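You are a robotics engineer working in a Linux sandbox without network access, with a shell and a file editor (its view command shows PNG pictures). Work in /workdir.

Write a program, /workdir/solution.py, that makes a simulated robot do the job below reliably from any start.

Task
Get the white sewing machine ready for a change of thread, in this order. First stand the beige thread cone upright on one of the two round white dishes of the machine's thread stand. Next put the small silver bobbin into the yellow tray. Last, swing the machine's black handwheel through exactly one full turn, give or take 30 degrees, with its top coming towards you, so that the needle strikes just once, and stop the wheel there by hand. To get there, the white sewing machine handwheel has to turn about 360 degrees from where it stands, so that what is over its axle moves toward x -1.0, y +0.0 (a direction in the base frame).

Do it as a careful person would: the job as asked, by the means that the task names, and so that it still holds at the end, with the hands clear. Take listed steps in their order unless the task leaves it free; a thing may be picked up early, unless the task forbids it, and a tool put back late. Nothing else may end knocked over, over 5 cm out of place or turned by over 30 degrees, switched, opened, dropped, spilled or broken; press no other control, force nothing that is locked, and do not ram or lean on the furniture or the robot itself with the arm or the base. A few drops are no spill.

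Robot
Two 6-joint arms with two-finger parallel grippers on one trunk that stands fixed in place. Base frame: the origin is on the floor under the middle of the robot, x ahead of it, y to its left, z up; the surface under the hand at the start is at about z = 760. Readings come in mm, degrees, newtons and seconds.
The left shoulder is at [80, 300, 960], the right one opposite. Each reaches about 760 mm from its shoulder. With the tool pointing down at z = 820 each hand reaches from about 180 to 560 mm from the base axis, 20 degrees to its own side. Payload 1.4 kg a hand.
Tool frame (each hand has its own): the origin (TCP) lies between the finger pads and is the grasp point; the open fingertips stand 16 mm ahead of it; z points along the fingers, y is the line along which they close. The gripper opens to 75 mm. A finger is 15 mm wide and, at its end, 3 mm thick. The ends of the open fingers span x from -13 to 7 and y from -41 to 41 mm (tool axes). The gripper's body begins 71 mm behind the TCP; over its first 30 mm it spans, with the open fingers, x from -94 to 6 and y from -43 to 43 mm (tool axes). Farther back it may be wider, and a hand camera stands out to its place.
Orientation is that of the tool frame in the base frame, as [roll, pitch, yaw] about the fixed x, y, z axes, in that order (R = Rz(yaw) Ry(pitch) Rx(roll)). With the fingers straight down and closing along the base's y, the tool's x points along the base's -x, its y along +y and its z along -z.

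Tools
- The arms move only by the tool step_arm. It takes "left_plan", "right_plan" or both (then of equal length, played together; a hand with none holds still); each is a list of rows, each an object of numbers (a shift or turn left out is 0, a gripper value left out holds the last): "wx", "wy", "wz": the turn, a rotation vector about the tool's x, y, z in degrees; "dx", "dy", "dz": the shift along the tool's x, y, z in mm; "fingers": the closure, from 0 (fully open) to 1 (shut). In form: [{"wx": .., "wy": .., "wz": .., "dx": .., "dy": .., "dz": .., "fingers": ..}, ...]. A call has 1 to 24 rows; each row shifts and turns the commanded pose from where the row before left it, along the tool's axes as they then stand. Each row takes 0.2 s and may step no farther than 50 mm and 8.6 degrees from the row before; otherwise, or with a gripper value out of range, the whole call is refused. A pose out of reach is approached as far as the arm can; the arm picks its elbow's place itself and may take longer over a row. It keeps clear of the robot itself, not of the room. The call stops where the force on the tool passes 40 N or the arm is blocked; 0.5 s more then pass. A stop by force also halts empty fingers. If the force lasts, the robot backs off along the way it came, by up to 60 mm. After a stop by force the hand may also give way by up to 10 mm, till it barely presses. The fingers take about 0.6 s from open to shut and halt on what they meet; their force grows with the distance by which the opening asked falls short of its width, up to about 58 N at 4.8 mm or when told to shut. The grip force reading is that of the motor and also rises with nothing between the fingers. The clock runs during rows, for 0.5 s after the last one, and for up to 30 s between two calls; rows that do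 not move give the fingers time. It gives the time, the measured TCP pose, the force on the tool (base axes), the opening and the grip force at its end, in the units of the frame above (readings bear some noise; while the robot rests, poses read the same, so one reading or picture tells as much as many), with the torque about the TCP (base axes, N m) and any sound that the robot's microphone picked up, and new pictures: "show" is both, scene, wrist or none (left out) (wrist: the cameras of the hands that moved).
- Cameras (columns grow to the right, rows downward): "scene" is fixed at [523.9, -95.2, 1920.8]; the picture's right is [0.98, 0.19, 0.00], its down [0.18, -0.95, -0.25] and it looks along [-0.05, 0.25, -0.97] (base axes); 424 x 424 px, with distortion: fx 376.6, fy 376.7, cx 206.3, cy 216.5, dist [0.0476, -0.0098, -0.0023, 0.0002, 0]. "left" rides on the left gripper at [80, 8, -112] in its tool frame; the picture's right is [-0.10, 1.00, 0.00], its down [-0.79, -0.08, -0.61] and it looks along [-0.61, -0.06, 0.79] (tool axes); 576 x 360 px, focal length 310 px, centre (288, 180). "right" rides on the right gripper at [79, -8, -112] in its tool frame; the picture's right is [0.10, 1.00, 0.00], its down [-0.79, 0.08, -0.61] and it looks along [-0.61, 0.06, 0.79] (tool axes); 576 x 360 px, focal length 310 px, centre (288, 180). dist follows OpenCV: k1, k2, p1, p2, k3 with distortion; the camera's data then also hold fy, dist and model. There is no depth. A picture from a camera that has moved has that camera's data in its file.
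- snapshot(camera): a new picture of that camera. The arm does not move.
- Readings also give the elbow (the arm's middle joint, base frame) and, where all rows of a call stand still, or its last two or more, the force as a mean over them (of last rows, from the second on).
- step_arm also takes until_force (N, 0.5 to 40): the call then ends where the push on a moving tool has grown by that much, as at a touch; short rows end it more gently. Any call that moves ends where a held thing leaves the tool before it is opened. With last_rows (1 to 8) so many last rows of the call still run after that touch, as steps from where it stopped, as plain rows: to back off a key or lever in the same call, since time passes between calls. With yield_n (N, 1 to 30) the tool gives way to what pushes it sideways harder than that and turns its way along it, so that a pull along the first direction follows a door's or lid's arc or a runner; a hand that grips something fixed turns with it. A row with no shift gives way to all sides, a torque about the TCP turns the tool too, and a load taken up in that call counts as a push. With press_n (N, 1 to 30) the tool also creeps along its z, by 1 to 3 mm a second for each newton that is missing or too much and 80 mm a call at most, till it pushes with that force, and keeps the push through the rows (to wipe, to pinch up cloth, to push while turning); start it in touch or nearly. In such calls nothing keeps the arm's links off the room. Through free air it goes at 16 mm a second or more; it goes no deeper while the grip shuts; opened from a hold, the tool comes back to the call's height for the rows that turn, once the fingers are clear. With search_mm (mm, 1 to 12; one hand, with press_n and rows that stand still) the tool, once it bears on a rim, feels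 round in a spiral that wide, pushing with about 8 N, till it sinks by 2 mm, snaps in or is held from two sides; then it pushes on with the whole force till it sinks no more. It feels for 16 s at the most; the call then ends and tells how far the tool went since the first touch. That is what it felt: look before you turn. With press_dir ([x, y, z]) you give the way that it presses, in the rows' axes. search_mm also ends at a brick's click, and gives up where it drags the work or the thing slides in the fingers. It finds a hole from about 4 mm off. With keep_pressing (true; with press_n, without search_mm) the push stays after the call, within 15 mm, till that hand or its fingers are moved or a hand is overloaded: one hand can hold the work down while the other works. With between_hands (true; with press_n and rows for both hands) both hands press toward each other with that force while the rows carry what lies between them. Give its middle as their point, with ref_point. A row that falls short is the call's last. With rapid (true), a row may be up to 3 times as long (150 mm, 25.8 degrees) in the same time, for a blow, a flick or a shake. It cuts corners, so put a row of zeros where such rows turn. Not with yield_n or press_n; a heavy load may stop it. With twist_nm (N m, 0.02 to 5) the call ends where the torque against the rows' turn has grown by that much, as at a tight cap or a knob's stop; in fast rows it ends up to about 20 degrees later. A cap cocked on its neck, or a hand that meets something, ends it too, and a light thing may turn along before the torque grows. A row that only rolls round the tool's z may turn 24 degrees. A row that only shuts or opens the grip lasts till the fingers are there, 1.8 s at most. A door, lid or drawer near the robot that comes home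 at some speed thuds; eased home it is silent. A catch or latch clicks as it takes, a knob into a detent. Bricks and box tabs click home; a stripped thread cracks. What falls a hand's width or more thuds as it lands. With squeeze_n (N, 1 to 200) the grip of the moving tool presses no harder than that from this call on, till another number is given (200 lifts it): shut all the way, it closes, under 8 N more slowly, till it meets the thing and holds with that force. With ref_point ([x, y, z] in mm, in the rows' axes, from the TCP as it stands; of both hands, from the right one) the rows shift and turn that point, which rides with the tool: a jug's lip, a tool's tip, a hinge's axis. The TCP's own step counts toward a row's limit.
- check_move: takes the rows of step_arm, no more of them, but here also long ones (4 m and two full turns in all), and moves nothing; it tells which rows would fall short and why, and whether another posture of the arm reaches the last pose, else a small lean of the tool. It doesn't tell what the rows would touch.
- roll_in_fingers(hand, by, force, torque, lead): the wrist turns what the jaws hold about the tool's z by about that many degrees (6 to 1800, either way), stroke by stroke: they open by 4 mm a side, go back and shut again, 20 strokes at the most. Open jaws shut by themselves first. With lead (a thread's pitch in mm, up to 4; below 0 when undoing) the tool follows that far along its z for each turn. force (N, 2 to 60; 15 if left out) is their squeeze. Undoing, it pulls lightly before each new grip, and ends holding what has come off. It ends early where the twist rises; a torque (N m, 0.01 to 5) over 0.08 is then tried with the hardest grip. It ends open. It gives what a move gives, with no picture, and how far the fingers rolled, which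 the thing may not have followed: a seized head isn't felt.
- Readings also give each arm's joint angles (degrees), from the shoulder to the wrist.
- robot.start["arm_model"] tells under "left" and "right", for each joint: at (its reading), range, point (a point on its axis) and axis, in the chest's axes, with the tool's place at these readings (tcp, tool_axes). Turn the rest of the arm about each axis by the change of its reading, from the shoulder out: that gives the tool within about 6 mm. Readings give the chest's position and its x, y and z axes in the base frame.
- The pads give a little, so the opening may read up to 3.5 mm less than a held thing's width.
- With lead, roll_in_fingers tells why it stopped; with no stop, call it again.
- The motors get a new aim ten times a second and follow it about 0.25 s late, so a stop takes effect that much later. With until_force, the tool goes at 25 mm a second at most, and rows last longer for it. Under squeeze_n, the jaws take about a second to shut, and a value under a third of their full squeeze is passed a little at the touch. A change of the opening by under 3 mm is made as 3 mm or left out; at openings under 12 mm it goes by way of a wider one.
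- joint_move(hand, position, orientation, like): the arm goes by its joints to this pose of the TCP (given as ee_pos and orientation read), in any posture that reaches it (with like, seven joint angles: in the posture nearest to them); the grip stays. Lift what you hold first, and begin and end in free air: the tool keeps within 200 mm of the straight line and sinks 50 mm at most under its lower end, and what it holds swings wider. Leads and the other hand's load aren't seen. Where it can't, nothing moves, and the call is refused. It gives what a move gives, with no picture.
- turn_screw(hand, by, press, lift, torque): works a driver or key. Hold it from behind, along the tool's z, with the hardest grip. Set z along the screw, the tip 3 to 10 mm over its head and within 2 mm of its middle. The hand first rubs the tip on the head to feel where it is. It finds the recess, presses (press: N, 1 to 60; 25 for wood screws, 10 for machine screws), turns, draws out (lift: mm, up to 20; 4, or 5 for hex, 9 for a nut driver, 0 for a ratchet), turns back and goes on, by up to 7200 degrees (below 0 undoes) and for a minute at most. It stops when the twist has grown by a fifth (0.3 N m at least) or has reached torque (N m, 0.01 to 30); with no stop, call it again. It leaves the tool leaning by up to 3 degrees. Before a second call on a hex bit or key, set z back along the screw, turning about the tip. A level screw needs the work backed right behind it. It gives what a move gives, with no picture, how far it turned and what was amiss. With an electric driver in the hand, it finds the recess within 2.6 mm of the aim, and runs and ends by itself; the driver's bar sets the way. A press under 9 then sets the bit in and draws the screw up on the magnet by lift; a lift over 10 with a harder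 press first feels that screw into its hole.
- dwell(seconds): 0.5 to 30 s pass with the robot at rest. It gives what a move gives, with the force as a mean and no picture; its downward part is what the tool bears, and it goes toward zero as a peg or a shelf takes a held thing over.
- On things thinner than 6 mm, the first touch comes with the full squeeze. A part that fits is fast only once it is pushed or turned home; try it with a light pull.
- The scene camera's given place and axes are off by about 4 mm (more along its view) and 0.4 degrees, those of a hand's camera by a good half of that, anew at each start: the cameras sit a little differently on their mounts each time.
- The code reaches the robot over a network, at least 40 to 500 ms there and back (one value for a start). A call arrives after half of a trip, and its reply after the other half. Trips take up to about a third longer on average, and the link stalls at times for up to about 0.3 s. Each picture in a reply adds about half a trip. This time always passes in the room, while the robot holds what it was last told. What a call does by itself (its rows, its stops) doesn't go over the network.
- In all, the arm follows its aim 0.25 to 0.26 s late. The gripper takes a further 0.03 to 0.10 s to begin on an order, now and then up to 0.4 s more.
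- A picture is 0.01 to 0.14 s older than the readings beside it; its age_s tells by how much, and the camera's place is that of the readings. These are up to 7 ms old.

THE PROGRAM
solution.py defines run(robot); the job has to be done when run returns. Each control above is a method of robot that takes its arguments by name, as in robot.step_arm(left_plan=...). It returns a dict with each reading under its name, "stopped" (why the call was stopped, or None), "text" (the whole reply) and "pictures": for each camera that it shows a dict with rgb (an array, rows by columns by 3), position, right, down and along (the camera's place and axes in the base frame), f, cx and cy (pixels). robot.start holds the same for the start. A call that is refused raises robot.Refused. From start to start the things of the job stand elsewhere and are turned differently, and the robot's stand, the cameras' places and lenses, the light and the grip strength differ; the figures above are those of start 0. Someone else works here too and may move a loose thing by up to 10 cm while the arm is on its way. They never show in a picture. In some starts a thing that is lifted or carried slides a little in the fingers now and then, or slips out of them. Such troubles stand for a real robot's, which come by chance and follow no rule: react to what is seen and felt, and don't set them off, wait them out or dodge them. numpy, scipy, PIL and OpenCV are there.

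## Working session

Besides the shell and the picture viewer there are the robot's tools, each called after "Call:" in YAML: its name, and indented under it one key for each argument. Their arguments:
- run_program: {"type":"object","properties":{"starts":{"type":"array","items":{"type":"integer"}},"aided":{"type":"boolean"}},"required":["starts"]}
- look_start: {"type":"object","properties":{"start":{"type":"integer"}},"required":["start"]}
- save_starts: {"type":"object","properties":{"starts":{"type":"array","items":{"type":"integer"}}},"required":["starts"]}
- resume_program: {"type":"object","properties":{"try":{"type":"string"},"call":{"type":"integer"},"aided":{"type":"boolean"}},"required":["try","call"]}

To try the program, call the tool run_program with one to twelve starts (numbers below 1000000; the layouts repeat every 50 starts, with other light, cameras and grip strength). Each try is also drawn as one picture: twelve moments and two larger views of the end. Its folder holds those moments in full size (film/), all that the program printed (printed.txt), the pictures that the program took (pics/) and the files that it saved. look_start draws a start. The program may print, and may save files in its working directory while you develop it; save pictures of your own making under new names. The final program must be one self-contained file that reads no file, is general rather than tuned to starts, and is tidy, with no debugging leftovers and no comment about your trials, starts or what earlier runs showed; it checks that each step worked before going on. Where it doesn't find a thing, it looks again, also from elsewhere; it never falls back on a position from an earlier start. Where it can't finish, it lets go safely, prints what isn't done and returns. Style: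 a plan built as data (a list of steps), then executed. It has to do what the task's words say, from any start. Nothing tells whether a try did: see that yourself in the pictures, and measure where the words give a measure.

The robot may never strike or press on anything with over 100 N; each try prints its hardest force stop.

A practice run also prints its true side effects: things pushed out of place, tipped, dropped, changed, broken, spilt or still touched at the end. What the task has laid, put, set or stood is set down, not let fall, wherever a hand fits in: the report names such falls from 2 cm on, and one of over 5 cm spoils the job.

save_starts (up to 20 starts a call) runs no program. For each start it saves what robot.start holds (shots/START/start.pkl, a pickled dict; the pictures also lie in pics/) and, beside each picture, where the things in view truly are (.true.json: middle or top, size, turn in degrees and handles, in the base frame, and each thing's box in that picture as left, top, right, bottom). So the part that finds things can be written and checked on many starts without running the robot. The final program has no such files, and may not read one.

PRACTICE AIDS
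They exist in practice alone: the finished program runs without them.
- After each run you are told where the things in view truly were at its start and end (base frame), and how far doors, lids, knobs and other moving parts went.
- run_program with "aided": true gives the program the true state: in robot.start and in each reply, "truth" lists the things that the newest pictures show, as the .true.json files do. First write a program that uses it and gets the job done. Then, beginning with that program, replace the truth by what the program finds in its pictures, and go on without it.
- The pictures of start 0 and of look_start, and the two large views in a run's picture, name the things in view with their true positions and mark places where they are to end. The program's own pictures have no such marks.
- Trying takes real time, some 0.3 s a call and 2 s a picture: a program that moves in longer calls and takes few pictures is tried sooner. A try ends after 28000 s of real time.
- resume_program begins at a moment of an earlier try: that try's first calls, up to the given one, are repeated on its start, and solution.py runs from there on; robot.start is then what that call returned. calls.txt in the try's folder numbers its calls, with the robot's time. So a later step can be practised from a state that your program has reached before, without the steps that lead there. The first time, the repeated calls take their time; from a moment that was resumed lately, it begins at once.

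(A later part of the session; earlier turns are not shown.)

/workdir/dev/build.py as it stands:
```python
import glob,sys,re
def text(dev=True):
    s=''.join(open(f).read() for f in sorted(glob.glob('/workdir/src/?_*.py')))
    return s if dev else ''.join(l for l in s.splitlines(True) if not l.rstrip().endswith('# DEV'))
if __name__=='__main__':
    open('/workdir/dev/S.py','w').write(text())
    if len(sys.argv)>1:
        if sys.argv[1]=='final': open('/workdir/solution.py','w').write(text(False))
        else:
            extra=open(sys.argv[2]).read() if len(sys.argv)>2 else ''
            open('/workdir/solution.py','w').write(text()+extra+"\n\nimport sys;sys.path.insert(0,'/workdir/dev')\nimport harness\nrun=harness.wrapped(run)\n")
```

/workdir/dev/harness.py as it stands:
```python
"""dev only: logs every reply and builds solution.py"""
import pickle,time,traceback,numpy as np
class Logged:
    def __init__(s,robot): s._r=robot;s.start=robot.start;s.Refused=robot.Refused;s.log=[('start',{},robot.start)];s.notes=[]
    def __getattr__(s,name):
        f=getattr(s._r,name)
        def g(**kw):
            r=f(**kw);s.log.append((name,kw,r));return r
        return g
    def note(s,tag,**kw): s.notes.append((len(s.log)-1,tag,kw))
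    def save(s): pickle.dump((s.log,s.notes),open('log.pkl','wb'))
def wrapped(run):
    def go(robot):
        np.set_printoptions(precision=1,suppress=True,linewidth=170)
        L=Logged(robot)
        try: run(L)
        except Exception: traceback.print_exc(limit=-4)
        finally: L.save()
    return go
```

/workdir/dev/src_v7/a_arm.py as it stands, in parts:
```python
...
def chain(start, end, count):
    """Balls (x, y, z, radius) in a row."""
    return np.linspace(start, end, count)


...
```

```bash
cd /workdir; rm -rf dev/src_v8; cp -r src dev/src_v8; python dev/build.py final; cp solution.py dev/final_063.py; wc -l solution.py; grep -n -i -E "DEV|truth|\.note\(|open\(|pickle|harness|trial|__import__" solution.py; python -m pyflakes solution.py 2>&1 | head; sed -n '/^# -* the job/,/^# -* the handwheel/p' solution.py | head -330
```

```text
1807 solution.py
python3.13: No module named pyflakes
# ---------------------------------------------------------------- the job's state and the survey

THINGS = ("cone", "tray", "bobbin")
AZIMUTHS = np.arange(-180.0, 180.0, 10.0)
SEARCH_SPOTS = np.array([(x, y, TABLE_TOP) for x, y in ((-170, -170), (50, -170), (-190, 70), (-190, 270), (190, -20))])


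class Job:
    """What is known about the things, and which arm is at work."""

    def __init__(self, robot):
        self.rig = Rig(robot)
        self.arm = None
        self.places = dict.fromkeys(THINGS)  # where each loose thing was last seen
        self.false_leads = []                # places at which the hand's camera did not find the bobbin
        self.failed_grips = []               # the hand and azimuth of each try that did not get it
        self.held = self.hold = None         # the thing in the hand, and its pose in the tool's frame
        self.origin = self.width = None      # the tool's pose and its opening when it took that thing
        self.drift = np.zeros(3)             # from where the scene camera sees a thing to where the hand finds it
        self.lean = np.eye(4)                # how an upright thing seems to lean to the hand at work
        self.cone_carried = self.bobbin_laid = False
        self.mark = None                     # the angle at which the wheel's mark was last seen
        self.turned = self.unseen = 0.0      # how far the mark had come by then, and the fingertips since


    def use(self, hand):
        """Put an arm to work and the other one out of the way."""
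        for other in set(HANDS) - {hand}:
            self.rig.arms[other].park()
        self.arm = self.rig.arms[hand]
        return self.arm

    def record(self, thing, pose):
        """Note a thing's place, or with None that it is unknown, and keep the arms clear of it."""
        room = self.rig.room
        self.places[thing] = pose
        room.remove(thing)
        if thing == "cone" and pose is not None:
            room.put_balls(thing, placed(pose, CONE_BALLS))
        elif thing == "cone" and self.held != thing:
            room.put_boxes(thing, self.rig.machine, CONE_ANYWHERE)
        elif pose is not None:
            room.put_boxes(thing, pose, TRAY_WALLS if thing == "tray" else BOBBIN_BOXES)

    def take_up(self, thing, hold):
        self.held, self.hold = thing, hold
        self.arm.load = placed(hold @ shift(-self.drift[2] * UP), CONE_BALLS) if thing == "cone" else None
        self.record(thing, None)

    def give_up(self, pose):
        """Note that the held thing has left the hand, and where it is if that is known."""
        thing, self.held, self.hold, self.arm.load = self.held, None, None, None
        self.record(thing, pose)

    def lose_track(self, thing):
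        self.record(thing, None)
        return Trouble(f"the {thing} is not where it seemed to be")


def locate_machine(job):
    """Find the machine past the arms, then park them and place it afresh in the open view."""
    rig = job.rig
    for parked in (False, True):
        rig.camera_fixes["scene"], fix = np.eye(4), rig.camera_fixes["scene"]
        view = rig.look("scene")
        found = fit_machine(view, rig.machine) if parked else find_machine(view)
        if found is not None:
            rig.machine, rig.room, fix = found[0], Room(found[0]), inverse(view.pose) @ found[1]
        elif not parked:
            for arm in rig.arms.values():
                arm.slide(backed(arm.aimed, 0.0, 50.0), 25.0)
            raise Trouble("it does not show")
        view.pose, rig.camera_fixes["scene"], rig.overview = view.pose @ fix, fix, view
        for thing in THINGS:
            job.record(thing, None)
        take_stock(job, view, THINGS)
        park_arms(job)


def best_bobbin(job, view):
    """The likeliest place of the bobbin within reach.

    The bed, which has round parts of its own, is less likely, as is a false lead; each of those makes the test stricter.
    """
    spots = table_spots(job.rig.machine, 2.5)
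    spots = spots[spatial.distance.cdist(spots, list(ARM_BASE.values())).min(axis=1) < 740]
    leads = [(likeness - 0.25 * (place[2] > TABLE_TOP + 9)
              - 0.15 * sum(length(place - false) < 25 for false in job.false_leads), place)
             for likeness, place in find_bobbins(view, spots, 5)]
    likeness, place = max(leads, key=lambda lead: lead[0], default=(0.0, None))
    return shift(place) if likeness > 0.34 + 0.03 * min(len(job.false_leads), 4) else None


def take_stock(job, view, things):
    """Note where a picture shows the named things."""
    machine, seen = job.rig.machine, {}
    if "cone" in things and job.cone_carried:
        seen["cone"] = find_cone(view, np.vstack([patch(dish, 42, 6) for dish in apply(machine, DISHES)]))
    if "cone" in things and seen.get("cone") is None:
        seen["cone"] = find_cone(view, table_spots(machine, 6.0))
    cone = job.places["cone"] if seen.get("cone") is None else seen["cone"]
    view.covered |= view.shape_mask(machine_shapes(machine))
    view.covered |= view.shape_mask([apply(cone, part[0]) for part in CONE_PARTS if cone is not None], 1)
    if "tray" in things:
        seen["tray"] = find_tray(view, table_spots(machine, 7.0))
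    if "bobbin" in things:
        seen["bobbin"] = best_bobbin(job, view)
    for thing, pose in seen.items():
        if pose is not None:
            job.record(thing, pose)


def glance(job):
    """Take stock with the scene camera, the arms where they are."""
    job.rig.overview = job.rig.look("scene")
    take_stock(job, job.rig.overview, ("tray",) if job.held else THINGS)


def park_arms(job):
    """Park the arms, but for one that holds something; they rise first if they may be near an unseen cone."""
    for arm in job.rig.arms.values():
        if not (job.held and arm is job.arm):
            if job.places["cone"] is None and job.held != "cone":
                arm.rise(975.0)
            arm.park()


def survey(job):
    park_arms(job)
    glance(job)


def locate(job, thing):
    """A thing's pose. If the scene camera has not shown it, the hands' cameras search the table."""
    rig = job.rig
    azimuths, dips = combinations(AZIMUTHS, (60.0, 75.0, 90.0))
    for spot in apply(rig.machine, SEARCH_SPOTS):
        if job.places[thing] is not None:
            break
        poses = shift(spot) @ aim(azimuths, dips) @ shift([50.0, 0.0, -250.0])
        inward = np.cos(np.radians(azimuths - heading(rig.machine[:3, 3] - spot)))
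        options = []
        for hand in [job.arm.hand] if job.held else HANDS:
            scores = np.minimum(rig.room_now().ease(hand, poses[:, None], WIDEST), 0.7) + 0.003 * (dips - 90) + 0.05 * inward
            options.append((scores.max(), hand, np.argmax(scores)))
        score, hand, best = max(options)
        if score > 0:
            arm = job.use(hand)
            arm.travel(poses[best])
            if not job.held:
                arm.fingers(WIDEST)
            take_stock(job, rig.look(hand), (thing,))
    if job.places[thing] is None:
        raise Trouble(f"the {thing} shows nowhere")
    return job.places[thing]


def check_hold(job):
    if job.arm.opening < 6:
        raise Trouble(f"the {job.held} has slipped out of the fingers")


def set_down(job, opening):
    """Lower the held thing till it is borne, and let go of it there."""
    arm = job.arm
    if not arm.lower_to_touch(45.0):
        raise Trouble(f"nothing bears the {job.held}")
    check_hold(job)
    arm.rest(-0.5 * UP)
    place = arm.pose @ job.hold
    arm.fingers(0.0, 4.0)
    arm.fingers(opening)
    job.give_up(place)


def put_down(job):
    """Set the held thing down on the table just under it, and take the hand away."""
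    arm = job.arm
    set_down(job, WIDEST)
    arm.slide(backed(arm.pose @ shift([0, 0, -65.0]), 0.0, 20.0), push=np.zeros(3))
    arm.refuge = None


def put_back(job, pose):
    """Carry the held thing to where it rests on the table with the tool at that pose, and put it down."""
    job.arm.travel(backed(pose, 0.0, 50.0))
    job.arm.settle(4.0)
    job.arm.slide(backed(pose, 0.0, 18.0))
    put_down(job)


def barely_lifted(job):
    return job.arm.pose[2, 3] < job.origin[2, 3] + 70


def let_go(job):
    """Put whatever the hand holds on the table: where it is if that is low, else where it was taken from."""
    if job.held and barely_lifted(job):
        put_down(job)
    elif job.held:
        put_back(job, job.origin)


# ---------------------------------------------------------------- the cone
# The hand takes it from the side, with the camera toward its foot, and carries it to the dish nearly level.

CONE_WEIGHT = 2.4
PLACE_STAGES = ((16.0, 40.0), (0.0, 5.0), (75.0, 15.0))  # (back, up) from the grip
Way = namedtuple("Way", "height azimuths dips stages")   # stages are (back, up, nod) in the cone's frame
STANDING = Way(108.0, AZIMUTHS, (10.0, 13.0, 16.0, 20.0), ((95.0, 35.0, 20.0), (45.0, 6.0, 4.0), (0.0, 0.0)))
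LYING = Way(85.0, (0.0, -12.0, 12.0, -24.0, 24.0), (0.0, 5.0, 10.0, 15.0), ((85.0, 0.0), (45.0, 0.0), (0.0, 0.0)))


def is_upright(cone):
    return cone[2, 2] > 0.9


def side_grip(height, azimuth, dip):
    """The tool's pose in the cone's frame."""
    return shift(height * UP) @ aim(azimuth, dip) @ shift([0, 0, 2.0])


def staged(poses, stages):
    return np.stack([backed(poses, *stage) for stage in stages], axis=-3)


def best_placing(job, hand, hold, lean):
    """The easiest tool pose that stands the held cone on a dish, and its ease.

    At the end of the arm's reach the cone may be tipped back a little. It then rocks forward when let go,
    so it is set down short of the middle.
    """
    dish, azimuth, tip, short = combinations((0, 1), AZIMUTHS, (0.0, 2.0, 4.0, 6.0, 8.0, 10.0), (4.0, 9.0, 14.0))
    level_hold = hold @ turn(2, heading(inverse(hold)[:3, 2]))
    feet = shift(apply(job.rig.machine, DISHES)[dish] + job.drift) @ turn(2, azimuth) @ shift(np.outer(short, (-1, 0, 0)))
    poses = feet @ lean @ turn(1, -tip) @ inverse(level_hold)
    ease = job.rig.room_now().ease(hand, staged(poses, PLACE_STAGES), WIDEST, ignoring=("cone",))
    sideways = np.abs(wrap(azimuth - heading(feet[:, :3, 3] - ARM_BASE[hand])))
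    scores = np.minimum(ease, 0.7) - 0.02 * tip - 0.003 * tip ** 2 - 0.008 * (short - 4.0) - 0.001 * sideways
    return poses[np.argmax(scores)], scores.max()


def best_picking(job, hand, cone, way, dip, roll=0.0):
    """The easiest grip, in the cone's frame, on the cone at that pose, and its ease.

    A hand that leans over a lying cone grips it less deeply, to keep its lower finger off the table.
    """
    slants = np.abs(way.azimuths) * (way is LYING)
    grips = side_grip(way.height, np.array(way.azimuths), dip) @ turn(2, roll) @ shift(np.outer(slants / 3, -UP))
    poses = cone @ staged(grips, way.stages)
    ease = job.rig.room_now().ease(hand, poses, WIDEST, touching=("table",), ignoring=("cone",)) - 0.003 * slants
    ease -= 0.001 * np.abs(wrap(heading(-poses[:, -1, :3, 0] + poses[:, -1, :3, 2]) - heading(cone[:3, 3] - ARM_BASE[hand])))
    return grips[np.argmax(ease)], ease.max()


def placing_eases(job, way):
    """For each hand and dip of the grip, how easily it would stand the cone on a dish."""
    return {(hand, dip): best_placing(job, hand, inverse(side_grip(way.height, 0.0, dip)), np.eye(4))[1]
            for hand in HANDS for dip in way.dips}


def best_carrying(job, cone, way, placings):
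    """The score, hand and grip that best get the cone from that pose to a dish."""
    options = []
    for (hand, dip), placing in placings.items():
        if placing > -0.6:
            grip, picking = best_picking(job, hand, cone, way, dip)
            options.append((min(picking, placing + 0.2) + 0.2 * (picking + placing), hand, grip))
    return max(options, key=lambda option: option[0], default=(-9.0, None, None))


def choose_cone_grip(job, cone, way):
    """A hand and a grip that reach a dish too; failing that, any with which the cone can be moved."""
    score, hand, grip = best_carrying(job, cone, way, placing_eases(job, way))
    if score < 0:
        rolls = (0.0,) if way is STANDING else (0.0, 180.0)
        options = [(*best_picking(job, hand, cone, way, dip, roll), hand)
                   for hand in HANDS for dip in (-40.0, -25.0, -10.0, 0.0, 10.0, 20.0, 30.0, 45.0) for roll in rolls]
        grip, score, hand = max(options, key=lambda option: option[1])
    if score < -0.1:
        raise Trouble("neither arm reaches the cone")
    return hand, grip


def take_cone(job):
    rig, cone = job.rig, locate(job, "cone")
    way = STANDING if is_upright(cone) else LYING
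    cone = shift(cone[:3, 3]) if way is STANDING else cone
    job.drift, job.lean, level = np.zeros(3), np.eye(4), apply(cone, [70 * UP])[0, 2]
    hand, grip = choose_cone_grip(job, cone, way)
    arm = job.use(hand)
    arm.travel(cone @ backed(grip, *way.stages[0]))
    arm.fingers(WIDEST)
    from_afar = find_cone(rig.look("scene"), table_spots(rig.machine, 6.0))
    for stage, leaning, tolerance in zip(way.stages, (2.0 if way is STANDING else 6.0, 4.0, 2.0), (45.0, 18.0, 14.0)):
        arm.slide(cone @ backed(grip, *stage))
        arm.settle(3.0)
        seen = sight_cone(rig.look(hand), cone, leaning)
        if seen is None and way is LYING and not any(stage) and grip[2, 2] > 0.3:
            break  # from this low behind a lying cone, its foot hides the rest
        if seen is None or length(apply(seen - cone, [way.height * UP])) > tolerance:
            raise job.lose_track("cone")
        cone = seen
    arm.slide(cone @ grip)
    arm.settle()
    arm.fingers(0.0, 30.0 if way is STANDING else 50.0)
    seen = sight_cone(rig.look(hand), cone, 2.0)
    if not 36 < arm.opening < 58:
        raise job.lose_track("cone")
    job.drift[2] = apply(cone, [70 * UP])[0, 2] - level
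    if from_afar is not None and length(apply(cone - from_afar, [70 * UP])[0, :2]) < 30:
        job.drift[:2] = apply(cone - from_afar, [70 * UP])[0, :2]
    cone = cone if seen is None else seen
    if way is STANDING:
        facing = turn(2, heading(grip[:3, 2]))
        job.lean = inverse(facing) @ shift(70 * UP - apply(cone, [70 * UP])[0]) @ cone @ facing
    job.origin, job.width, job.cone_carried = arm.pose, arm.opening, True
    job.take_up("cone", inverse(arm.pose) @ cone)
    arm.slide(arm.aimed, push=CONE_WEIGHT * UP)
    arm.slide(backed(arm.aimed, 8.0, 30.0 if way is STANDING else 60.0))
    arm.settle(5.0)
    check_cone_hold(job)
    arm.refuge = None


def holds_cone_well(job):
    """Whether the fingers have the cone by the full width of its thread, not by an edge."""
    if job.held != "cone":
        return False
    pinch = inverse(job.hold)[:3, 3]
```

```bash
cd /workdir; cat dev/build.py; grep -n -B3 -A4 "def note" src/g_job.py; python - <<'E'
import ast,re,collections
s=open('/workdir/solution.py').read()
t=ast.parse(s)
defs=set()
for n in ast.walk(t):
    if isinstance(n,(ast.FunctionDef,ast.ClassDef)): defs.add(n.name)
for n in t.body:
    if isinstance(n,ast.Assign):
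        for x in ast.walk(n):
            if isinstance(x,ast.Name) and isinstance(x.ctx,ast.Store): defs.add(x.id)
    if isinstance(n,(ast.Import,ast.ImportFrom)):
        for a in n.names: defs.add(a.asname or a.name)
c=collections.Counter(re.findall(r'\w+',s))
print('unused',[d for d in defs if c[d]<2])
for f in ast.walk(t):
    if isinstance(f,ast.FunctionDef):
        st={x.id for x in ast.walk(f) if isinstance(x,ast.Name) and isinstance(x.ctx,ast.Store)}|{a.arg for a in f.args.args}
        ld={x.id for x in ast.walk(f) if isinstance(x,ast.Name) and isinstance(x.ctx,ast.Load)}
        u=st-ld-{'_','self'}
        if u: print(f.name,u)
print([i for i,m in enumerate(s.split('\n')) if len(m)>130])
print([s[:m.start()].count('\n')+1 for m in re.finditer(r'\n\n\n +\S',s)])
E
head -30 solution.py
```

```text
import glob,sys,re
def text(dev=True):
    s=''.join(open(f).read() for f in sorted(glob.glob('/workdir/src/?_*.py')))
    return s if dev else ''.join(l for l in s.splitlines(True) if not l.rstrip().endswith('# DEV'))
if __name__=='__main__':
    open('/workdir/dev/S.py','w').write(text())
    if len(sys.argv)>1:
        if sys.argv[1]=='final': open('/workdir/solution.py','w').write(text(False))
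        else:
            extra=open(sys.argv[2]).read() if len(sys.argv)>2 else ''
            open('/workdir/solution.py','w').write(text()+extra+"\n\nimport sys;sys.path.insert(0,'/workdir/dev')\nimport harness\nrun=harness.wrapped(run)\n")
24-        self.mark = None                     # the angle at which the wheel's mark was last seen
25-        self.turned = self.unseen = 0.0      # how far the mark had come by then, and the fingertips since
26-
27:    def note(self, tag, **kw):  # DEV
28-        self.rig.robot.note(tag, hand=self.arm and self.arm.hand, fixes=dict(self.rig.camera_fixes), M=self.rig.machine, **kw)  # DEV
29-
30-    def use(self, hand):
31-        """Put an arm to work and the other one out of the way."""
unused []
outline {'renew'}
[179, 238]
[1076]
"""Ready the sewing machine for a change of thread: cone on a dish, bobbin in the tray, one turn of the wheel."""
from collections import Counter, namedtuple
from functools import cached_property

import cv2
import numpy as np
from scipy import ndimage, spatial, special
from scipy.spatial.transform import Rotation

HANDS = ("left", "right")
UP = np.array([0.0, 0.0, 1.0])


class Trouble(Exception):
    """A step did not go as planned."""


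# ---------------------------------------------------------------- frames (4 x 4 matrices; mm and degrees)

def turn(axis, degrees):
    """Rotation about coordinate axis 0, 1 or 2; an array of angles gives a stack of frames."""
    angle = np.radians(degrees)
    i, j = (axis + 1) % 3, (axis + 2) % 3
    frame = np.tile(np.eye(4), np.shape(angle) + (1, 1))
    frame[..., i, i] = frame[..., j, j] = np.cos(angle)
    frame[..., j, i] = np.sin(angle)
    frame[..., i, j] = -np.sin(angle)
    return frame
```

```bash
cd /workdir; sed -n '/^def holds_cone_well/,/^# -* the handwheel/p' solution.py
```

```text
def holds_cone_well(job):
    """Whether the fingers have the cone by the full width of its thread, not by an edge."""
    if job.held != "cone":
        return False
    pinch = inverse(job.hold)[:3, 3]
    return job.arm.opening > job.width - 3.5 and length(pinch[:2]) < 16 and pinch[2] < CONE_THREAD[1][0] - 6


def check_cone_hold(job):
    """See that the cone is still held well, and how it sits in the fingers. Tells how far its foot has shifted."""
    arm, before = job.arm, job.hold
    check_hold(job)
    view = job.rig.look(arm.hand)
    for leaning in (6.0, 20.0):
        seen = sight_cone(view, arm.pose @ before, leaning)
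        if seen is not None:
            hold = inverse(arm.pose) @ seen
            if hold[:3, 2] @ before[:3, 2] > np.cos(np.radians(5.0)):  # the camera cannot tell so small a tilt
                hold = shift(apply(hold - before, [inverse(before)[:3, 3]])[0]) @ before
            job.take_up("cone", hold)
            break
    if not holds_cone_well(job):
        raise Trouble("the cone has slid to the edge of the fingers")
    return length(job.hold[:3, 3] - before[:3, 3])


def move_cone_within_reach(job):
    """Put the cone back on the table, turned and placed so that it can be taken in a way that reaches a dish."""
    arm, rig, was = job.arm, job.rig, job.origin @ job.hold
    way = STANDING if was[2, 2] > 0.7 else LYING
    spots = table_spots(rig.machine, 55.0)
    inner = apply(inverse(rig.machine), spots)
    spots = spots[(inner[:, 2] == TABLE_TOP) & (box_gaps(inner, (*TABLE, 0, 2000)) < -100)]
    attitudes = turn(2, AZIMUTHS[::2]) if way is STANDING else lying(AZIMUTHS[::2])
    cones = (shift(spots)[:, None] @ attitudes).reshape(-1, 4, 4)
    poses = cones @ inverse(job.hold @ turn(2, heading(inverse(job.hold)[:3, 2])))
    ease = rig.room_now().ease(arm.hand, staged(poses, ((0, 0), (0, 50))), WIDEST, arm.load, touching=("table",))
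    placings, best = placing_eases(job, way), np.argsort(-ease)[:60]
    scores = [min(ease[k], best_carrying(job, shift(cones[k, :3, 3]) if way is STANDING else cones[k], way, placings)[0])
              for k in best]
    if max(scores) < 0:
        raise Trouble("there is no place from which an arm gets the cone to a dish")
    put_back(job, poses[best[np.argmax(scores)]])


def stand_cone(job):
    arm = job.arm
    for _ in range(4):
        place, ease = best_placing(job, arm.hand, job.hold, job.lean)
        if ease < -0.6 or place[2, 2] > 0.3:  # out of reach, or the hand would come from below the dish
            return move_cone_within_reach(job)
        arm.push = CONE_WEIGHT * UP
        arm.travel(backed(place, *PLACE_STAGES[0]))
        arm.settle(4.0)
        if check_cone_hold(job) < 10:
            break
    arm.slide(backed(place, 0.0, 18.0))
    set_down(job, WIDEST)
    arm.refuge = backed(arm.pose, *PLACE_STAGES[2])
    arm.slide(arm.refuge, push=np.zeros(3))
    seen = sight_cone(job.rig.look(arm.hand), job.places["cone"], 8.0)
    if seen is None or not is_upright(seen):
        raise job.lose_track("cone")


def cone_stands_on_dish(job):
    cone = job.places["cone"]
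    if cone is None or not is_upright(cone):
        return False
    misses = cone[:3, 3] - apply(job.rig.machine, DISHES)
    return bool(np.any((length(misses[:, :2]) < 36) & (np.abs(misses[:, 2]) < 40)))


# ---------------------------------------------------------------- the bobbin
# The fingertips go down on the table on either side of it and pinch its rims.

PINCH = shift([3.0, 0.0, 5.0 - FINGERTIP])  # from the middle of the pinched bobbin to the tool
PICK_OPENING, LAY_OPENING = 56.0, 42.0


def top_grip(place, azimuth, dip):
    return shift(place + 7.0 * UP) @ aim(azimuth, dip) @ PINCH


def hovering(grip, distance):
    """The tool drawn back along its fingers, so that the hand's camera still sees the place."""
    return shift(0.2 * distance * UP) @ grip @ shift([0, 0, -0.8 * distance])


def top_grip_eases(job, hand, place, dip, opening):
    """For each azimuth, the ease of a grip at a place, with reach to spare."""
    grips, outward = top_grip(place, AZIMUTHS, dip), place - ARM_BASE[hand]
    stages = np.stack([hovering(grips, distance) for distance in (0.0, 30.0, 70.0)], axis=1)
    ease = job.rig.room_now().ease(hand, stages, opening, touching=("table",), ignoring=("bobbin",))
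    stretched = joint_room(solve_joints(hand, shift(20.0 * outward / length(outward)) @ grips)) < 0
    return np.minimum(ease, 0.7) - 0.3 * stretched - 0.001 * np.abs(wrap(AZIMUTHS - heading(outward)))


def best_pinching(job, hand, place, dip):
    """The ease and the azimuth of the best grip that has nothing dark under its fingertips and has not failed yet."""
    eases = top_grip_eases(job, hand, place, dip, PICK_OPENING)
    tips = np.column_stack(combinations((-12, 6), np.array([-0.7, -0.5, 0.5, 0.7]) * PICK_OPENING, [FINGERTIP]))
    ground = job.rig.overview.values("light", apply(top_grip(place, AZIMUTHS, dip), tips), 1.0)
    eases -= 1 - ramp(ground, 0.3, 0.5).mean(axis=1)
    for failed_hand, azimuth in job.failed_grips:
        eases -= 0.12 * (failed_hand == hand) * (np.abs(wrap(AZIMUTHS - azimuth)) < 25)
    return eases.max(), AZIMUTHS[np.argmax(eases)]


def best_laying(job, hand, tray, dip):
    """The ease of laying down a bobbin taken at that dip, and the tool's pose for it in the tray's frame."""
    options = []
    for offset, change in zip(*combinations((0.0, -25.0, 25.0), (0.0, -10.0, 10.0, -20.0, 20.0))):
        place = apply(tray, [(offset, 0, TRAY_FLOOR)])[0]
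        eases = top_grip_eases(job, hand, place, dip + change, LAY_OPENING) - 0.004 * abs(offset) - 0.012 * abs(change)
        options.append((eases.max(), inverse(tray) @ top_grip(place, AZIMUTHS[np.argmax(eases)], dip + change)))
        if options[0][0] > 0.4:
            break
    return max(options, key=lambda option: option[0])


def choose_bobbin_grip(job, place, tray):
    options = []
    for hand in HANDS:
        for dip in (100.0, 90.0, 80.0, 70.0, 60.0, 50.0):
            picking, azimuth = best_pinching(job, hand, place, dip)
            if picking > -0.5:
                laying = best_laying(job, hand, tray, dip)[0]
                options.append((min(picking, laying + 0.2) - 0.005 * abs(dip - 80), hand, azimuth, dip))
    score, *choice = max(options, default=(-1.0,))
    if score < -0.5:
        raise Trouble("neither arm reaches both the bobbin and the tray")
    return choice


def approach_bobbin(job, place, azimuth, dip):
    """Bring the hand just over the bobbin in two stages, each with a look; gives its place as the hand sees it."""
    rig, arm = job.rig, job.arm
    arm.travel(hovering(top_grip(place, azimuth, dip), 70.0))
    arm.fingers(PICK_OPENING)
    arm.settle(4.0)
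    view = rig.look(arm.hand)
    fix = shift(fingertip_offset(view, arm.pose, arm.opening))
    view.pose, rig.camera_fixes[arm.hand] = view.pose @ fix, rig.camera_fixes[arm.hand] @ fix
    likeness, seen = sight_bobbin(view, place, 45.0, 16.0)
    if likeness > 0.33:
        job.false_leads.pop()
        arm.slide(hovering(top_grip(seen, azimuth, dip), 28.0))
        arm.settle()
        likeness, seen = sight_bobbin(rig.look(arm.hand), seen, 18.0, 12.0)
    if likeness <= 0.33:
        raise job.lose_track("bobbin")
    return seen


def straddle_bobbin(job, place, azimuth, dip):
    """Put the open fingertips down on either side of the bobbin; gives its place, seen afresh unless it is hidden."""
    arm, goal = job.arm, place
    for _ in range(3):
        arm.slide(backed(top_grip(goal, azimuth, dip), 0.0, 12.0))
        arm.settle(1.5)
        arm.lower_to_touch(30.0)
        arm.rest()
        view, level = job.rig.look(arm.hand), apply(arm.pose, [(2.0, 0.0, FINGERTIP)])[0, 2] - 2.0
        top = view.on_level(view.project(place + BOBBIN_HEIGHT * UP), level + BOBBIN_HEIGHT)[0]
        likeness, seen = sight_bobbin(view, top - BOBBIN_HEIGHT * UP, 18.0, 4.0)
        place = seen if likeness > 0.42 else place
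        miss = (place - (arm.pose @ inverse(PINCH))[:3, 3]) * (1, 1, 0)
        ahead, aside, _ = miss @ turn(2, azimuth)[:3, :3]
        if abs(ahead) < 4.5 and abs(aside) < 10:
            break
        goal = goal + 0.8 * miss
        arm.slide(backed(arm.aimed, 0.0, 14.0))
    else:
        raise Trouble("the fingertips do not come down beside the bobbin")
    return place


def take_bobbin(job):
    tray, place = locate(job, "tray"), locate(job, "bobbin")[:3, 3]
    job.false_leads.append(place)
    job.record("bobbin", None)
    hand, azimuth, dip = choose_bobbin_grip(job, place, tray)
    job.failed_grips.append((hand, azimuth))
    arm = job.use(hand)
    place = straddle_bobbin(job, approach_bobbin(job, place, azimuth, dip), azimuth, dip)
    arm.fingers(0.0, 20.0)
    if not 8 < arm.opening < 30:
        raise job.lose_track("bobbin")
    job.origin, job.width, job.failed_grips = arm.pose, arm.opening, []
    job.take_up("bobbin", inverse(arm.pose) @ shift(place))
    arm.slide(backed(arm.aimed, 8.0, 40.0))
    arm.refuge = None
    check_hold(job)


def sight_tray(job, tray, reach):
    """Where the hand's camera shows the tray, within reach of a pose, and how far its ends are from that."""
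    seen = find_tray(job.rig.look(job.arm.hand), patch(tray[:3, 3], reach, 6.0))
    if seen is None:
        raise job.lose_track("tray")
    seen = seen if seen[:3, 0] @ tray[:3, 0] > 0 else seen @ turn(2, 180.0)
    return seen, length(apply(seen - tray, [(-60, 0, 0), (60, 0, 0)])).max()


def hover_over_tray(job):
    """Carry the bobbin over the tray. Gives the tray's pose as the hand sees it and the laying pose in its frame."""
    arm = job.arm
    for _ in range(3):
        tray = locate(job, "tray")
        grip = best_laying(job, arm.hand, tray, np.degrees(np.arctan2(-job.hold[2, 2], -job.hold[0, 2])))[1]
        arm.travel(hovering(tray @ grip, 70.0))
        arm.settle(4.0)
        check_hold(job)
        seen, moved = sight_tray(job, tray, 120.0)
        if moved < 40:
            return seen, grip
        job.record("tray", shift((TABLE_TOP - seen[2, 3]) * UP) @ seen)
    raise job.lose_track("tray")


def lay_bobbin(job):
    rig, arm = job.rig, job.arm
    tray, grip = hover_over_tray(job)
    arm.slide(backed(tray @ grip, 5.0, 32.0))
    arm.settle(3.0)
    if sight_tray(job, tray, 18.0)[1] > 18:
        raise job.lose_track("tray")
    arm.slide(backed(tray @ grip, 0.0, 18.0))
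    set_down(job, LAY_OPENING)
    arm.slide(backed(arm.aimed, 0.0, 30.0), push=np.zeros(3))
    arm.slide(hovering(arm.aimed, 45.0))
    arm.fingers(WIDEST)
    job.bobbin_laid = bobbin_shows_in_tray(rig.look(arm.hand), tray)
    if not job.bobbin_laid:
        arm.park()
        job.bobbin_laid = bobbin_shows_in_tray(rig.look("scene"), tray)
    if not job.bobbin_laid:
        raise Trouble("the bobbin does not show in the tray")


# ---------------------------------------------------------------- the handwheel
```

```bash
cd /workdir; sed -n '176,182p;236,241p' solution.py; grep -n -B2 -A12 "renew" solution.py | head -70; awk 'length>124' solution.py | wc -l
```

```text
    return np.vstack(balls)


HAND_BALLS = np.vstack([[(x, y, -88, 22) for x in (-14, -44, -74) for y in (-28, 0, 28)],
                        [(-44, 0, -120, 36)], chain((5, 0, -135, 12), (55, 0, -128, 12), 4), [(88, -9, -118, 23), (88, 9, -118, 23)]])
LINK_BALLS = (np.vstack([chain((0, 0, 0, 44), (0, 0, 200, 44), 6), [(0, 0, UPPER_ARM, 62)]]),
              np.vstack([[(35, 0, 45, 62)], chain((80, 0, 60, 40), (245, 0, 60, 40), 6)]),
BOBBIN_RADIUS, BOBBIN_BORE, BOBBIN_HEIGHT = 13.0, 3.1, 11.0
BOBBIN_BOXES = np.array([(-11, 11, -11, 11, 0, BOBBIN_HEIGHT)])
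TRAY_SIZE, TRAY_FLOOR = (150.0, 90.0, 18.0), 3.0
TRAY_WALLS = np.array([(-75, 75, -45, -40, 0, 18), (-75, 75, 40, 45, 0, 18), (-75, -70, -45, 45, 0, 18), (70, 75, -45, 45, 0, 18)])
CONE_ANYWHERE = np.array([(*TABLE[:3], 450.0, TABLE_TOP, 930.0)])  # kept out of while the cone's place is unknown

408-    scaled = np.zeros(len(spread))
409-    for reach in reaches:
410:        pixels, normals = outline(scaled * spread, renew=True)
411-        offsets, weights = find_edges(pixels, normals, reach)
412-        slopes = np.column_stack([np.sum((outline((scaled + 0.01 * step) * spread)[0] - pixels) * normals, axis=1)
413-                                  for step in np.eye(len(spread))]) / 0.01
414-        change = np.zeros(len(spread))
415-        for tolerance in np.geomspace(reach, max(0.7, reach / 6), 6):
416-            trust = weights / (1 + ((offsets - slopes @ change) / tolerance) ** 2) ** 2
417-            change = np.linalg.solve(slopes.T @ (trust[:, None] * slopes) + np.eye(len(spread)),
418-                                     slopes.T @ (trust * offsets) - scaled)
419-        scaled += change
420-    on_edge = (weights > 0.3) & (np.abs(offsets - slopes @ change) < 1.2)
421-    return scaled * spread, on_edge.sum() / max((weights > 0).sum(), 1)
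422-
--
487-        return guess @ shift([p[0], p[1], 0]) @ turn(2, p[2]), view.pose @ shift(p[3:6]) @ twist(p[6:9])
488-
489:    def outline(p, renew=False):
490-        frame, camera = moved(p)
491-        pixels = view.project(apply(frame, starts[kept]), camera)
492-        return pixels, normals_of(pixels, view.project(apply(frame, ends[kept]), camera))
493-
494-    def find_edges(pixels, normals, reach):
495-        offsets, steepness = nearest_edges(tones, pixels, normals, reach)
496-        return offsets, (view.shows(pixels + 3 * normals) & view.shows(pixels - 3 * normals)) * ramp(steepness, 0, 0.08)
497-
498-    best, share = fit_outline(outline, find_edges, (40, 40, 4, 3, 3, 6, 0.3, 0.3, 0.3), (6, 5, 4, 3, 2, 2))
499-    return moved(best) if share > 0.65 else None
500-
501-
--
555-        return shift(pivot + p[:3]) @ twist(p[3:]) @ shift(-pivot) @ pose
556-
557:    def outline(p, renew=False):
558:        if renew:
559-            strokes["starts"], strokes["ends"], strokes["owners"] = silhouette(view, parts, moved(p))
560-        pixels = view.project(apply(moved(p), strokes["starts"]))
561-        return pixels, normals_of(pixels, view.project(apply(moved(p), strokes["ends"])))
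562-
563-    def find_edges(pixels, normals, reach):
564-        offsets, steepness = np.zeros((2, len(pixels)))
565-        for owner, (_, channel, sign) in enumerate(parts):
566-            mine = strokes["owners"] == owner
567-            offsets[mine], steepness[mine] = nearest_edges(view.channels[channel], pixels[mine], normals[mine], reach, sign)
568-        clear = view.shows(pixels + (reach + 1) * normals) & view.shows(pixels - (reach + 1) * normals)
569-        return offsets, clear * np.maximum(ramp(steepness, 0.005, 0.035), 1e-3)
570-
6
```

```bash
cd /workdir; python - <<'E'
import re,glob
def sub(f,a,b):
    s=open(f).read(); assert s.count(a)==1,(f,a); open(f,'w').write(s.replace(a,b))
sub('src/a_arm.py' if 'HAND_BALLS = ' in open('src/a_arm.py').read() else 'src/b_shapes.py',
"""[(-44, 0, -120, 36)], chain((5, 0, -135, 12), (55, 0, -128, 12), 4), [(88, -9, -118, 23), (88, 9, -118, 23)]])""",
"""[(-44, 0, -120, 36)], chain((5, 0, -135, 12), (55, 0, -128, 12), 4),
                        [(88, -9, -118, 23), (88, 9, -118, 23)]])""")
sub('src/b_shapes.py',"""(-75, 75, 40, 45, 0, 18), (-75, -70""","""(-75, 75, 40, 45, 0, 18),
                       (-75, -70""")
sub('src/g_job.py',"""fingertips since

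    def note""","""fingertips since
    # DEV
    def note""")
E
python dev/build.py final; cp solution.py dev/final_063.py; python -c "import ast;ast.parse(open('solution.py').read())"; sed -n 1072,1082p solution.py; awk 'length>124{print FILENAME":"NR": "length}' solution.py; grep -n -i -E "DEV|truth|\.note\(|open\(|pickle|harness|trial|__import__" solution.py; md5sum solution.py
```

```text
        self.held = self.hold = None         # the thing in the hand, and its pose in the tool's frame
        self.origin = self.width = None      # the tool's pose and its opening when it took that thing
        self.drift = np.zeros(3)             # from where the scene camera sees a thing to where the hand finds it
        self.lean = np.eye(4)                # how an upright thing seems to lean to the hand at work
        self.cone_carried = self.bobbin_laid = False
        self.mark = None                     # the angle at which the wheel's mark was last seen
        self.turned = self.unseen = 0.0      # how far the mark had come by then, and the fingertips since

    def use(self, hand):
        """Put an arm to work and the other one out of the way."""
        for other in set(HANDS) - {hand}:
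solution.py:669: 125
solution.py:1198: 125
solution.py:1306: 125
solution.py:1750: 127
5c5dae8bb876288a7b7039cf5fc39a93  solution.py
```

Call:
run_program:
  starts: [1350,1354,1359,1363,1367,1371,1376,1380,1384,1388,1392,1397]

```text
start 1350: the program ran to its end; ended at 199 s after 136 calls; force stops 0; side effects: none; picture: runs/063_start1350/film.png
truly, at the start (base frame, mm): thread cone middle [620.0, 99.0, 853.0], turned -20.0 degrees; white sewing machine thread stand top [765.0, 180.0, 966.0], turned -90.0 degrees; bobbin middle [325.0, 120.0, 785.0], turned 125.0 degrees; finished tray top [356.0, 254.0, 783.0], turned 63.0 degrees; white sewing machine handwheel middle [535.0, 351.0, 1005.0], turned to -0.0 degrees (shut 0.0, open 360.0); parts tray middle [356.0, 254.0, 789.0], turned 63.0 degrees; notepad middle [420.0, -340.0, 764.0], turned 100.0 degrees; white sewing machine stitch dial middle [465.0, 435.0, 930.0], turned to 90.0 degrees (shut 0.0, open 180.0); white sewing machine reverse lever middle [457.0, 448.0, 855.0], turned to 0.0 degrees (shut 0.0, open 30.0); oil can middle [500.0, -200.0, 853.0], turned 130.0 degrees; thread cone middle [380.0, -70.0, 845.0], turned 177.0 degrees; seam tape roll middle [550.0, -80.0, 766.0], turned 90.0 degrees; thread cone middle [680.0, -220.0, 833.0], turned -179.0 degrees; thread cone middle [700.0, -100.0, 833.0], turned 27.0 degrees; cardboard core middle [560.0, -580.0, 660.0], turned 90.0 degrees; cardboard core middle [500.0, -620.0, 630.0], turned 90.0 degrees
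truly, at the end (base frame, mm): thread cone middle [759.0, 259.0, 1039.0], turned 0.0 degrees; white sewing machine thread stand top [765.0, 180.0, 966.0], turned -90.0 degrees; bobbin middle [355.0, 253.0, 789.0], turned 175.0 degrees; finished tray top [356.0, 254.0, 783.0], turned 62.0 degrees; white sewing machine handwheel middle [535.0, 351.0, 1005.0], turned to 354.0 degrees (shut 0.0, open 360.0); white sewing machine stitch dial middle [465.0, 435.0, 930.0], turned to 90.0 degrees (shut 0.0, open 180.0); white sewing machine reverse lever middle [457.0, 448.0, 855.0], turned to 0.0 degrees (shut 0.0, open 30.0); notepad middle [420.0, -340.0, 764.0], turned 100.0 degrees; parts tray middle [356.0, 254.0, 789.0], turned 62.0 degrees; oil can middle [500.0, -200.0, 853.0], turned 130.0 degrees; thread cone middle [380.0, -70.0, 845.0], turned 177.0 degrees
truly, parts that move: white sewing machine handwheel turns from 0 (shut) to 360 (open) degrees: -0 at the start, -0 to 354 on the way, 354 at the end; white sewing machine stitch dial turns from 0 (shut) to 180 (open) degrees: 90 at the start, 90 to 90 on the way, 90 at the end; white sewing machine reverse lever turns from 0 (shut) to 30 (open) degrees: 0 at the start, 0 to 0 on the way, 0 at the end
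Done.

start 1354: the program ran to its end; ended at 210 s after 139 calls; force stops 0; side effects: none; picture: runs/063_start1354/film.png
truly, at the start (base frame, mm): thread cone middle [587.0, -164.0, 853.0], turned 12.0 degrees; white sewing machine thread stand top [765.0, -120.0, 966.0], turned -90.0 degrees; bobbin middle [414.0, -47.0, 785.0], turned -147.0 degrees; finished tray top [329.0, 151.0, 783.0], turned -78.0 degrees; white sewing machine handwheel middle [535.0, 51.0, 1005.0], turned to -0.0 degrees (shut 0.0, open 360.0); thread cone middle [380.0, -370.0, 845.0], turned 177.0 degrees; seam tape roll middle [550.0, -380.0, 766.0], turned 90.0 degrees; parts tray middle [329.0, 151.0, 789.0], turned -78.0 degrees; oil can middle [500.0, -500.0, 853.0], turned 130.0 degrees; white sewing machine reverse lever middle [457.0, 148.0, 855.0], turned to 0.0 degrees (shut 0.0, open 30.0); thread cone middle [700.0, -400.0, 833.0], turned 27.0 degrees; white sewing machine stitch dial middle [465.0, 135.0, 930.0], turned to 90.0 degrees (shut 0.0, open 180.0); white sewing machine bobbin cover middle [535.0, 353.0, 799.0], slid to 0.0 (shut 0.0, open 70.0); cross screwdriver middle [720.0, -315.0, 772.0], turned -180.0 degrees; thread cone middle [680.0, -520.0, 833.0], turned -179.0 degrees; notepad middle [420.0, -640.0, 764.0], turned 100.0 degrees
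truly, at the end (base frame, mm): thread cone middle [759.0, -206.0, 1039.0], turned 13.0 degrees; white sewing machine thread stand top [765.0, -120.0, 966.0], turned -90.0 degrees; bobbin middle [326.0, 148.0, 789.0], turned -115.0 degrees; finished tray top [327.0, 144.0, 783.0], turned -78.0 degrees; white sewing machine handwheel middle [535.0, 51.0, 1005.0], turned to 358.1 degrees (shut 0.0, open 360.0); thread cone middle [380.0, -370.0, 845.0], turned 177.0 degrees; oil can middle [500.0, -500.0, 853.0], turned 130.0 degrees; parts tray middle [327.0, 144.0, 789.0], turned -78.0 degrees; seam tape roll middle [550.0, -380.0, 766.0], turned 90.0 degrees; white sewing machine stitch dial middle [465.0, 135.0, 930.0], turned to 90.0 degrees (shut 0.0, open 180.0); white sewing machine bobbin cover middle [535.0, 353.0, 799.0], slid to 0.0 (shut 0.0, open 70.0); white sewing machine reverse lever middle [457.0, 148.0, 855.0], turned to 0.0 degrees (shut 0.0, open 30.0); notepad middle [420.0, -640.0, 764.0], turned 100.0 degrees
truly, parts that move: white sewing machine handwheel turns from 0 (shut) to 360 (open) degrees: -0 at the start, -0 to 358.1 on the way, 358.1 at the end; white sewing machine reverse lever turns from 0 (shut) to 30 (open) degrees: 0 at the start, 0 to 0 on the way, 0 at the end; white sewing machine stitch dial turns from 0 (shut) to 180 (open) degrees: 90 at the start, 90 to 90 on the way, 90 at the end; white sewing machine bobbin cover slides from 0 (shut) to 70 (open) mm: 0 at the start, 0 to 0 on the way, 0 at the end; white sewing machine table power switch turns from 0 (shut) to 90 (open) degrees: 0 at the start, 0 to 0 on the way, 0 at the end
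Done.

start 1359: the program ran to its end; ended at 228 s after 141 calls; force stops 0; side effects: none; picture: runs/063_start1359/film.png
truly, at the start (base frame, mm): thread cone middle [595.0, 8.0, 853.0], turned 39.0 degrees; white sewing machine thread stand top [765.0, -120.0, 966.0], turned -90.0 degrees; bobbin middle [333.0, -103.0, 785.0], turned 13.0 degrees; finished tray top [331.0, 97.0, 783.0], turned -69.0 degrees; white sewing machine handwheel middle [535.0, 51.0, 1005.0], turned to -0.0 degrees (shut 0.0, open 360.0); seam tape roll middle [550.0, -380.0, 766.0], turned 90.0 degrees; thread cone middle [380.0, -370.0, 845.0], turned 177.0 degrees; oil can middle [500.0, -500.0, 853.0], turned 130.0 degrees; white sewing machine reverse lever middle [457.0, 148.0, 855.0], turned to 0.0 degrees (shut 0.0, open 30.0); parts tray middle [331.0, 97.0, 789.0], turned -69.0 degrees; thread cone middle [700.0, -400.0, 833.0], turned 27.0 degrees; white sewing machine stitch dial middle [465.0, 135.0, 930.0], turned to 90.0 degrees (shut 0.0, open 180.0); white sewing machine bobbin cover middle [535.0, 353.0, 799.0], slid to 0.0 (shut 0.0, open 70.0); cross screwdriver middle [720.0, -315.0, 772.0], turned -180.0 degrees; thread cone middle [680.0, -520.0, 833.0], turned -179.0 degrees; notepad middle [420.0, -640.0, 764.0], turned 100.0 degrees
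truly, at the end (base frame, mm): thread cone middle [752.0, -208.0, 1039.0], turned -11.0 degrees; white sewing machine thread stand top [765.0, -120.0, 966.0], turned -90.0 degrees; bobbin middle [332.0, 92.0, 789.0], turned 83.0 degrees; finished tray top [332.0, 90.0, 783.0], turned -69.0 degrees; white sewing machine handwheel middle [535.0, 51.0, 1005.0], turned to 362.3 degrees (shut 0.0, open 360.0); thread cone middle [380.0, -370.0, 845.0], turned 177.0 degrees; white sewing machine stitch dial middle [465.0, 135.0, 930.0], turned to 90.0 degrees (shut 0.0, open 180.0); white sewing machine reverse lever middle [457.0, 148.0, 855.0], turned to 0.0 degrees (shut 0.0, open 30.0); oil can middle [500.0, -500.0, 853.0], turned 130.0 degrees; parts tray middle [332.0, 90.0, 789.0], turned -69.0 degrees; white sewing machine bobbin cover middle [535.0, 353.0, 799.0], slid to 0.0 (shut 0.0, open 70.0); white sewing machine presser foot middle [543.0, 460.0, 831.0], slid to -0.0 (shut 0.0, open 18.0); seam tape roll middle [550.0, -380.0, 766.0], turned 90.0 degrees; notepad middle [420.0, -640.0, 764.0], turned 100.0 degrees
truly, parts that move: white sewing machine handwheel turns from 0 (shut) to 360 (open) degrees: -0 at the start, -0 to 362.3 on the way, 362.3 at the end; white sewing machine reverse lever turns from 0 (shut) to 30 (open) degrees: 0 at the start, 0 to 0 on the way, 0 at the end; white sewing machine stitch dial turns from 0 (shut) to 180 (open) degrees: 90 at the start, 90 to 90 on the way, 90 at the end; white sewing machine bobbin cover slides from 0 (shut) to 70 (open) mm: 0 at the start, 0 to 0 on the way, 0 at the end; white sewing machine table power switch turns from 0 (shut) to 90 (open) degrees: 0 at the start, 0 to 0 on the way, 0 at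 the end; white sewing machine presser foot slides from 0 (shut) to 18 (open) mm: -0 at the start, -0 to -0 on the way, -0 at the end
Done.

start 1363: the program ran to its end; ended at 217 s after 141 calls; force stops 0; side effects: none; picture: runs/063_start1363/film.png
truly, at the start (base frame, mm): thread cone middle [593.0, -137.0, 853.0], turned -176.0 degrees; white sewing machine thread stand top [715.0, -120.0, 966.0], turned -90.0 degrees; bobbin middle [315.0, -181.0, 785.0], turned -84.0 degrees; finished tray top [300.0, 136.0, 783.0], turned 97.0 degrees; white sewing machine handwheel middle [485.0, 51.0, 1005.0], turned to -0.0 degrees (shut 0.0, open 360.0); thread cone middle [330.0, -370.0, 845.0], turned 177.0 degrees; seam tape roll middle [500.0, -380.0, 766.0], turned 90.0 degrees; oil can middle [450.0, -500.0, 853.0], turned 130.0 degrees; white sewing machine foot lifter middle [446.0, 515.0, 912.0], turned to -0.0 degrees (shut 0.0, open 60.0); white sewing machine bobbin cover middle [485.0, 353.0, 799.0], slid to 0.0 (shut 0.0, open 70.0); white sewing machine presser foot middle [493.0, 460.0, 831.0], slid to -0.0 (shut 0.0, open 18.0); white sewing machine reverse lever middle [407.0, 148.0, 855.0], turned to 0.0 degrees (shut 0.0, open 30.0); parts tray middle [300.0, 136.0, 789.0], turned 97.0 degrees; white sewing machine stitch dial middle [415.0, 135.0, 930.0], turned to 90.0 degrees (shut 0.0, open 180.0); thread cone middle [650.0, -400.0, 833.0], turned 27.0 degrees; cross screwdriver middle [670.0, -315.0, 772.0], turned -180.0 degrees
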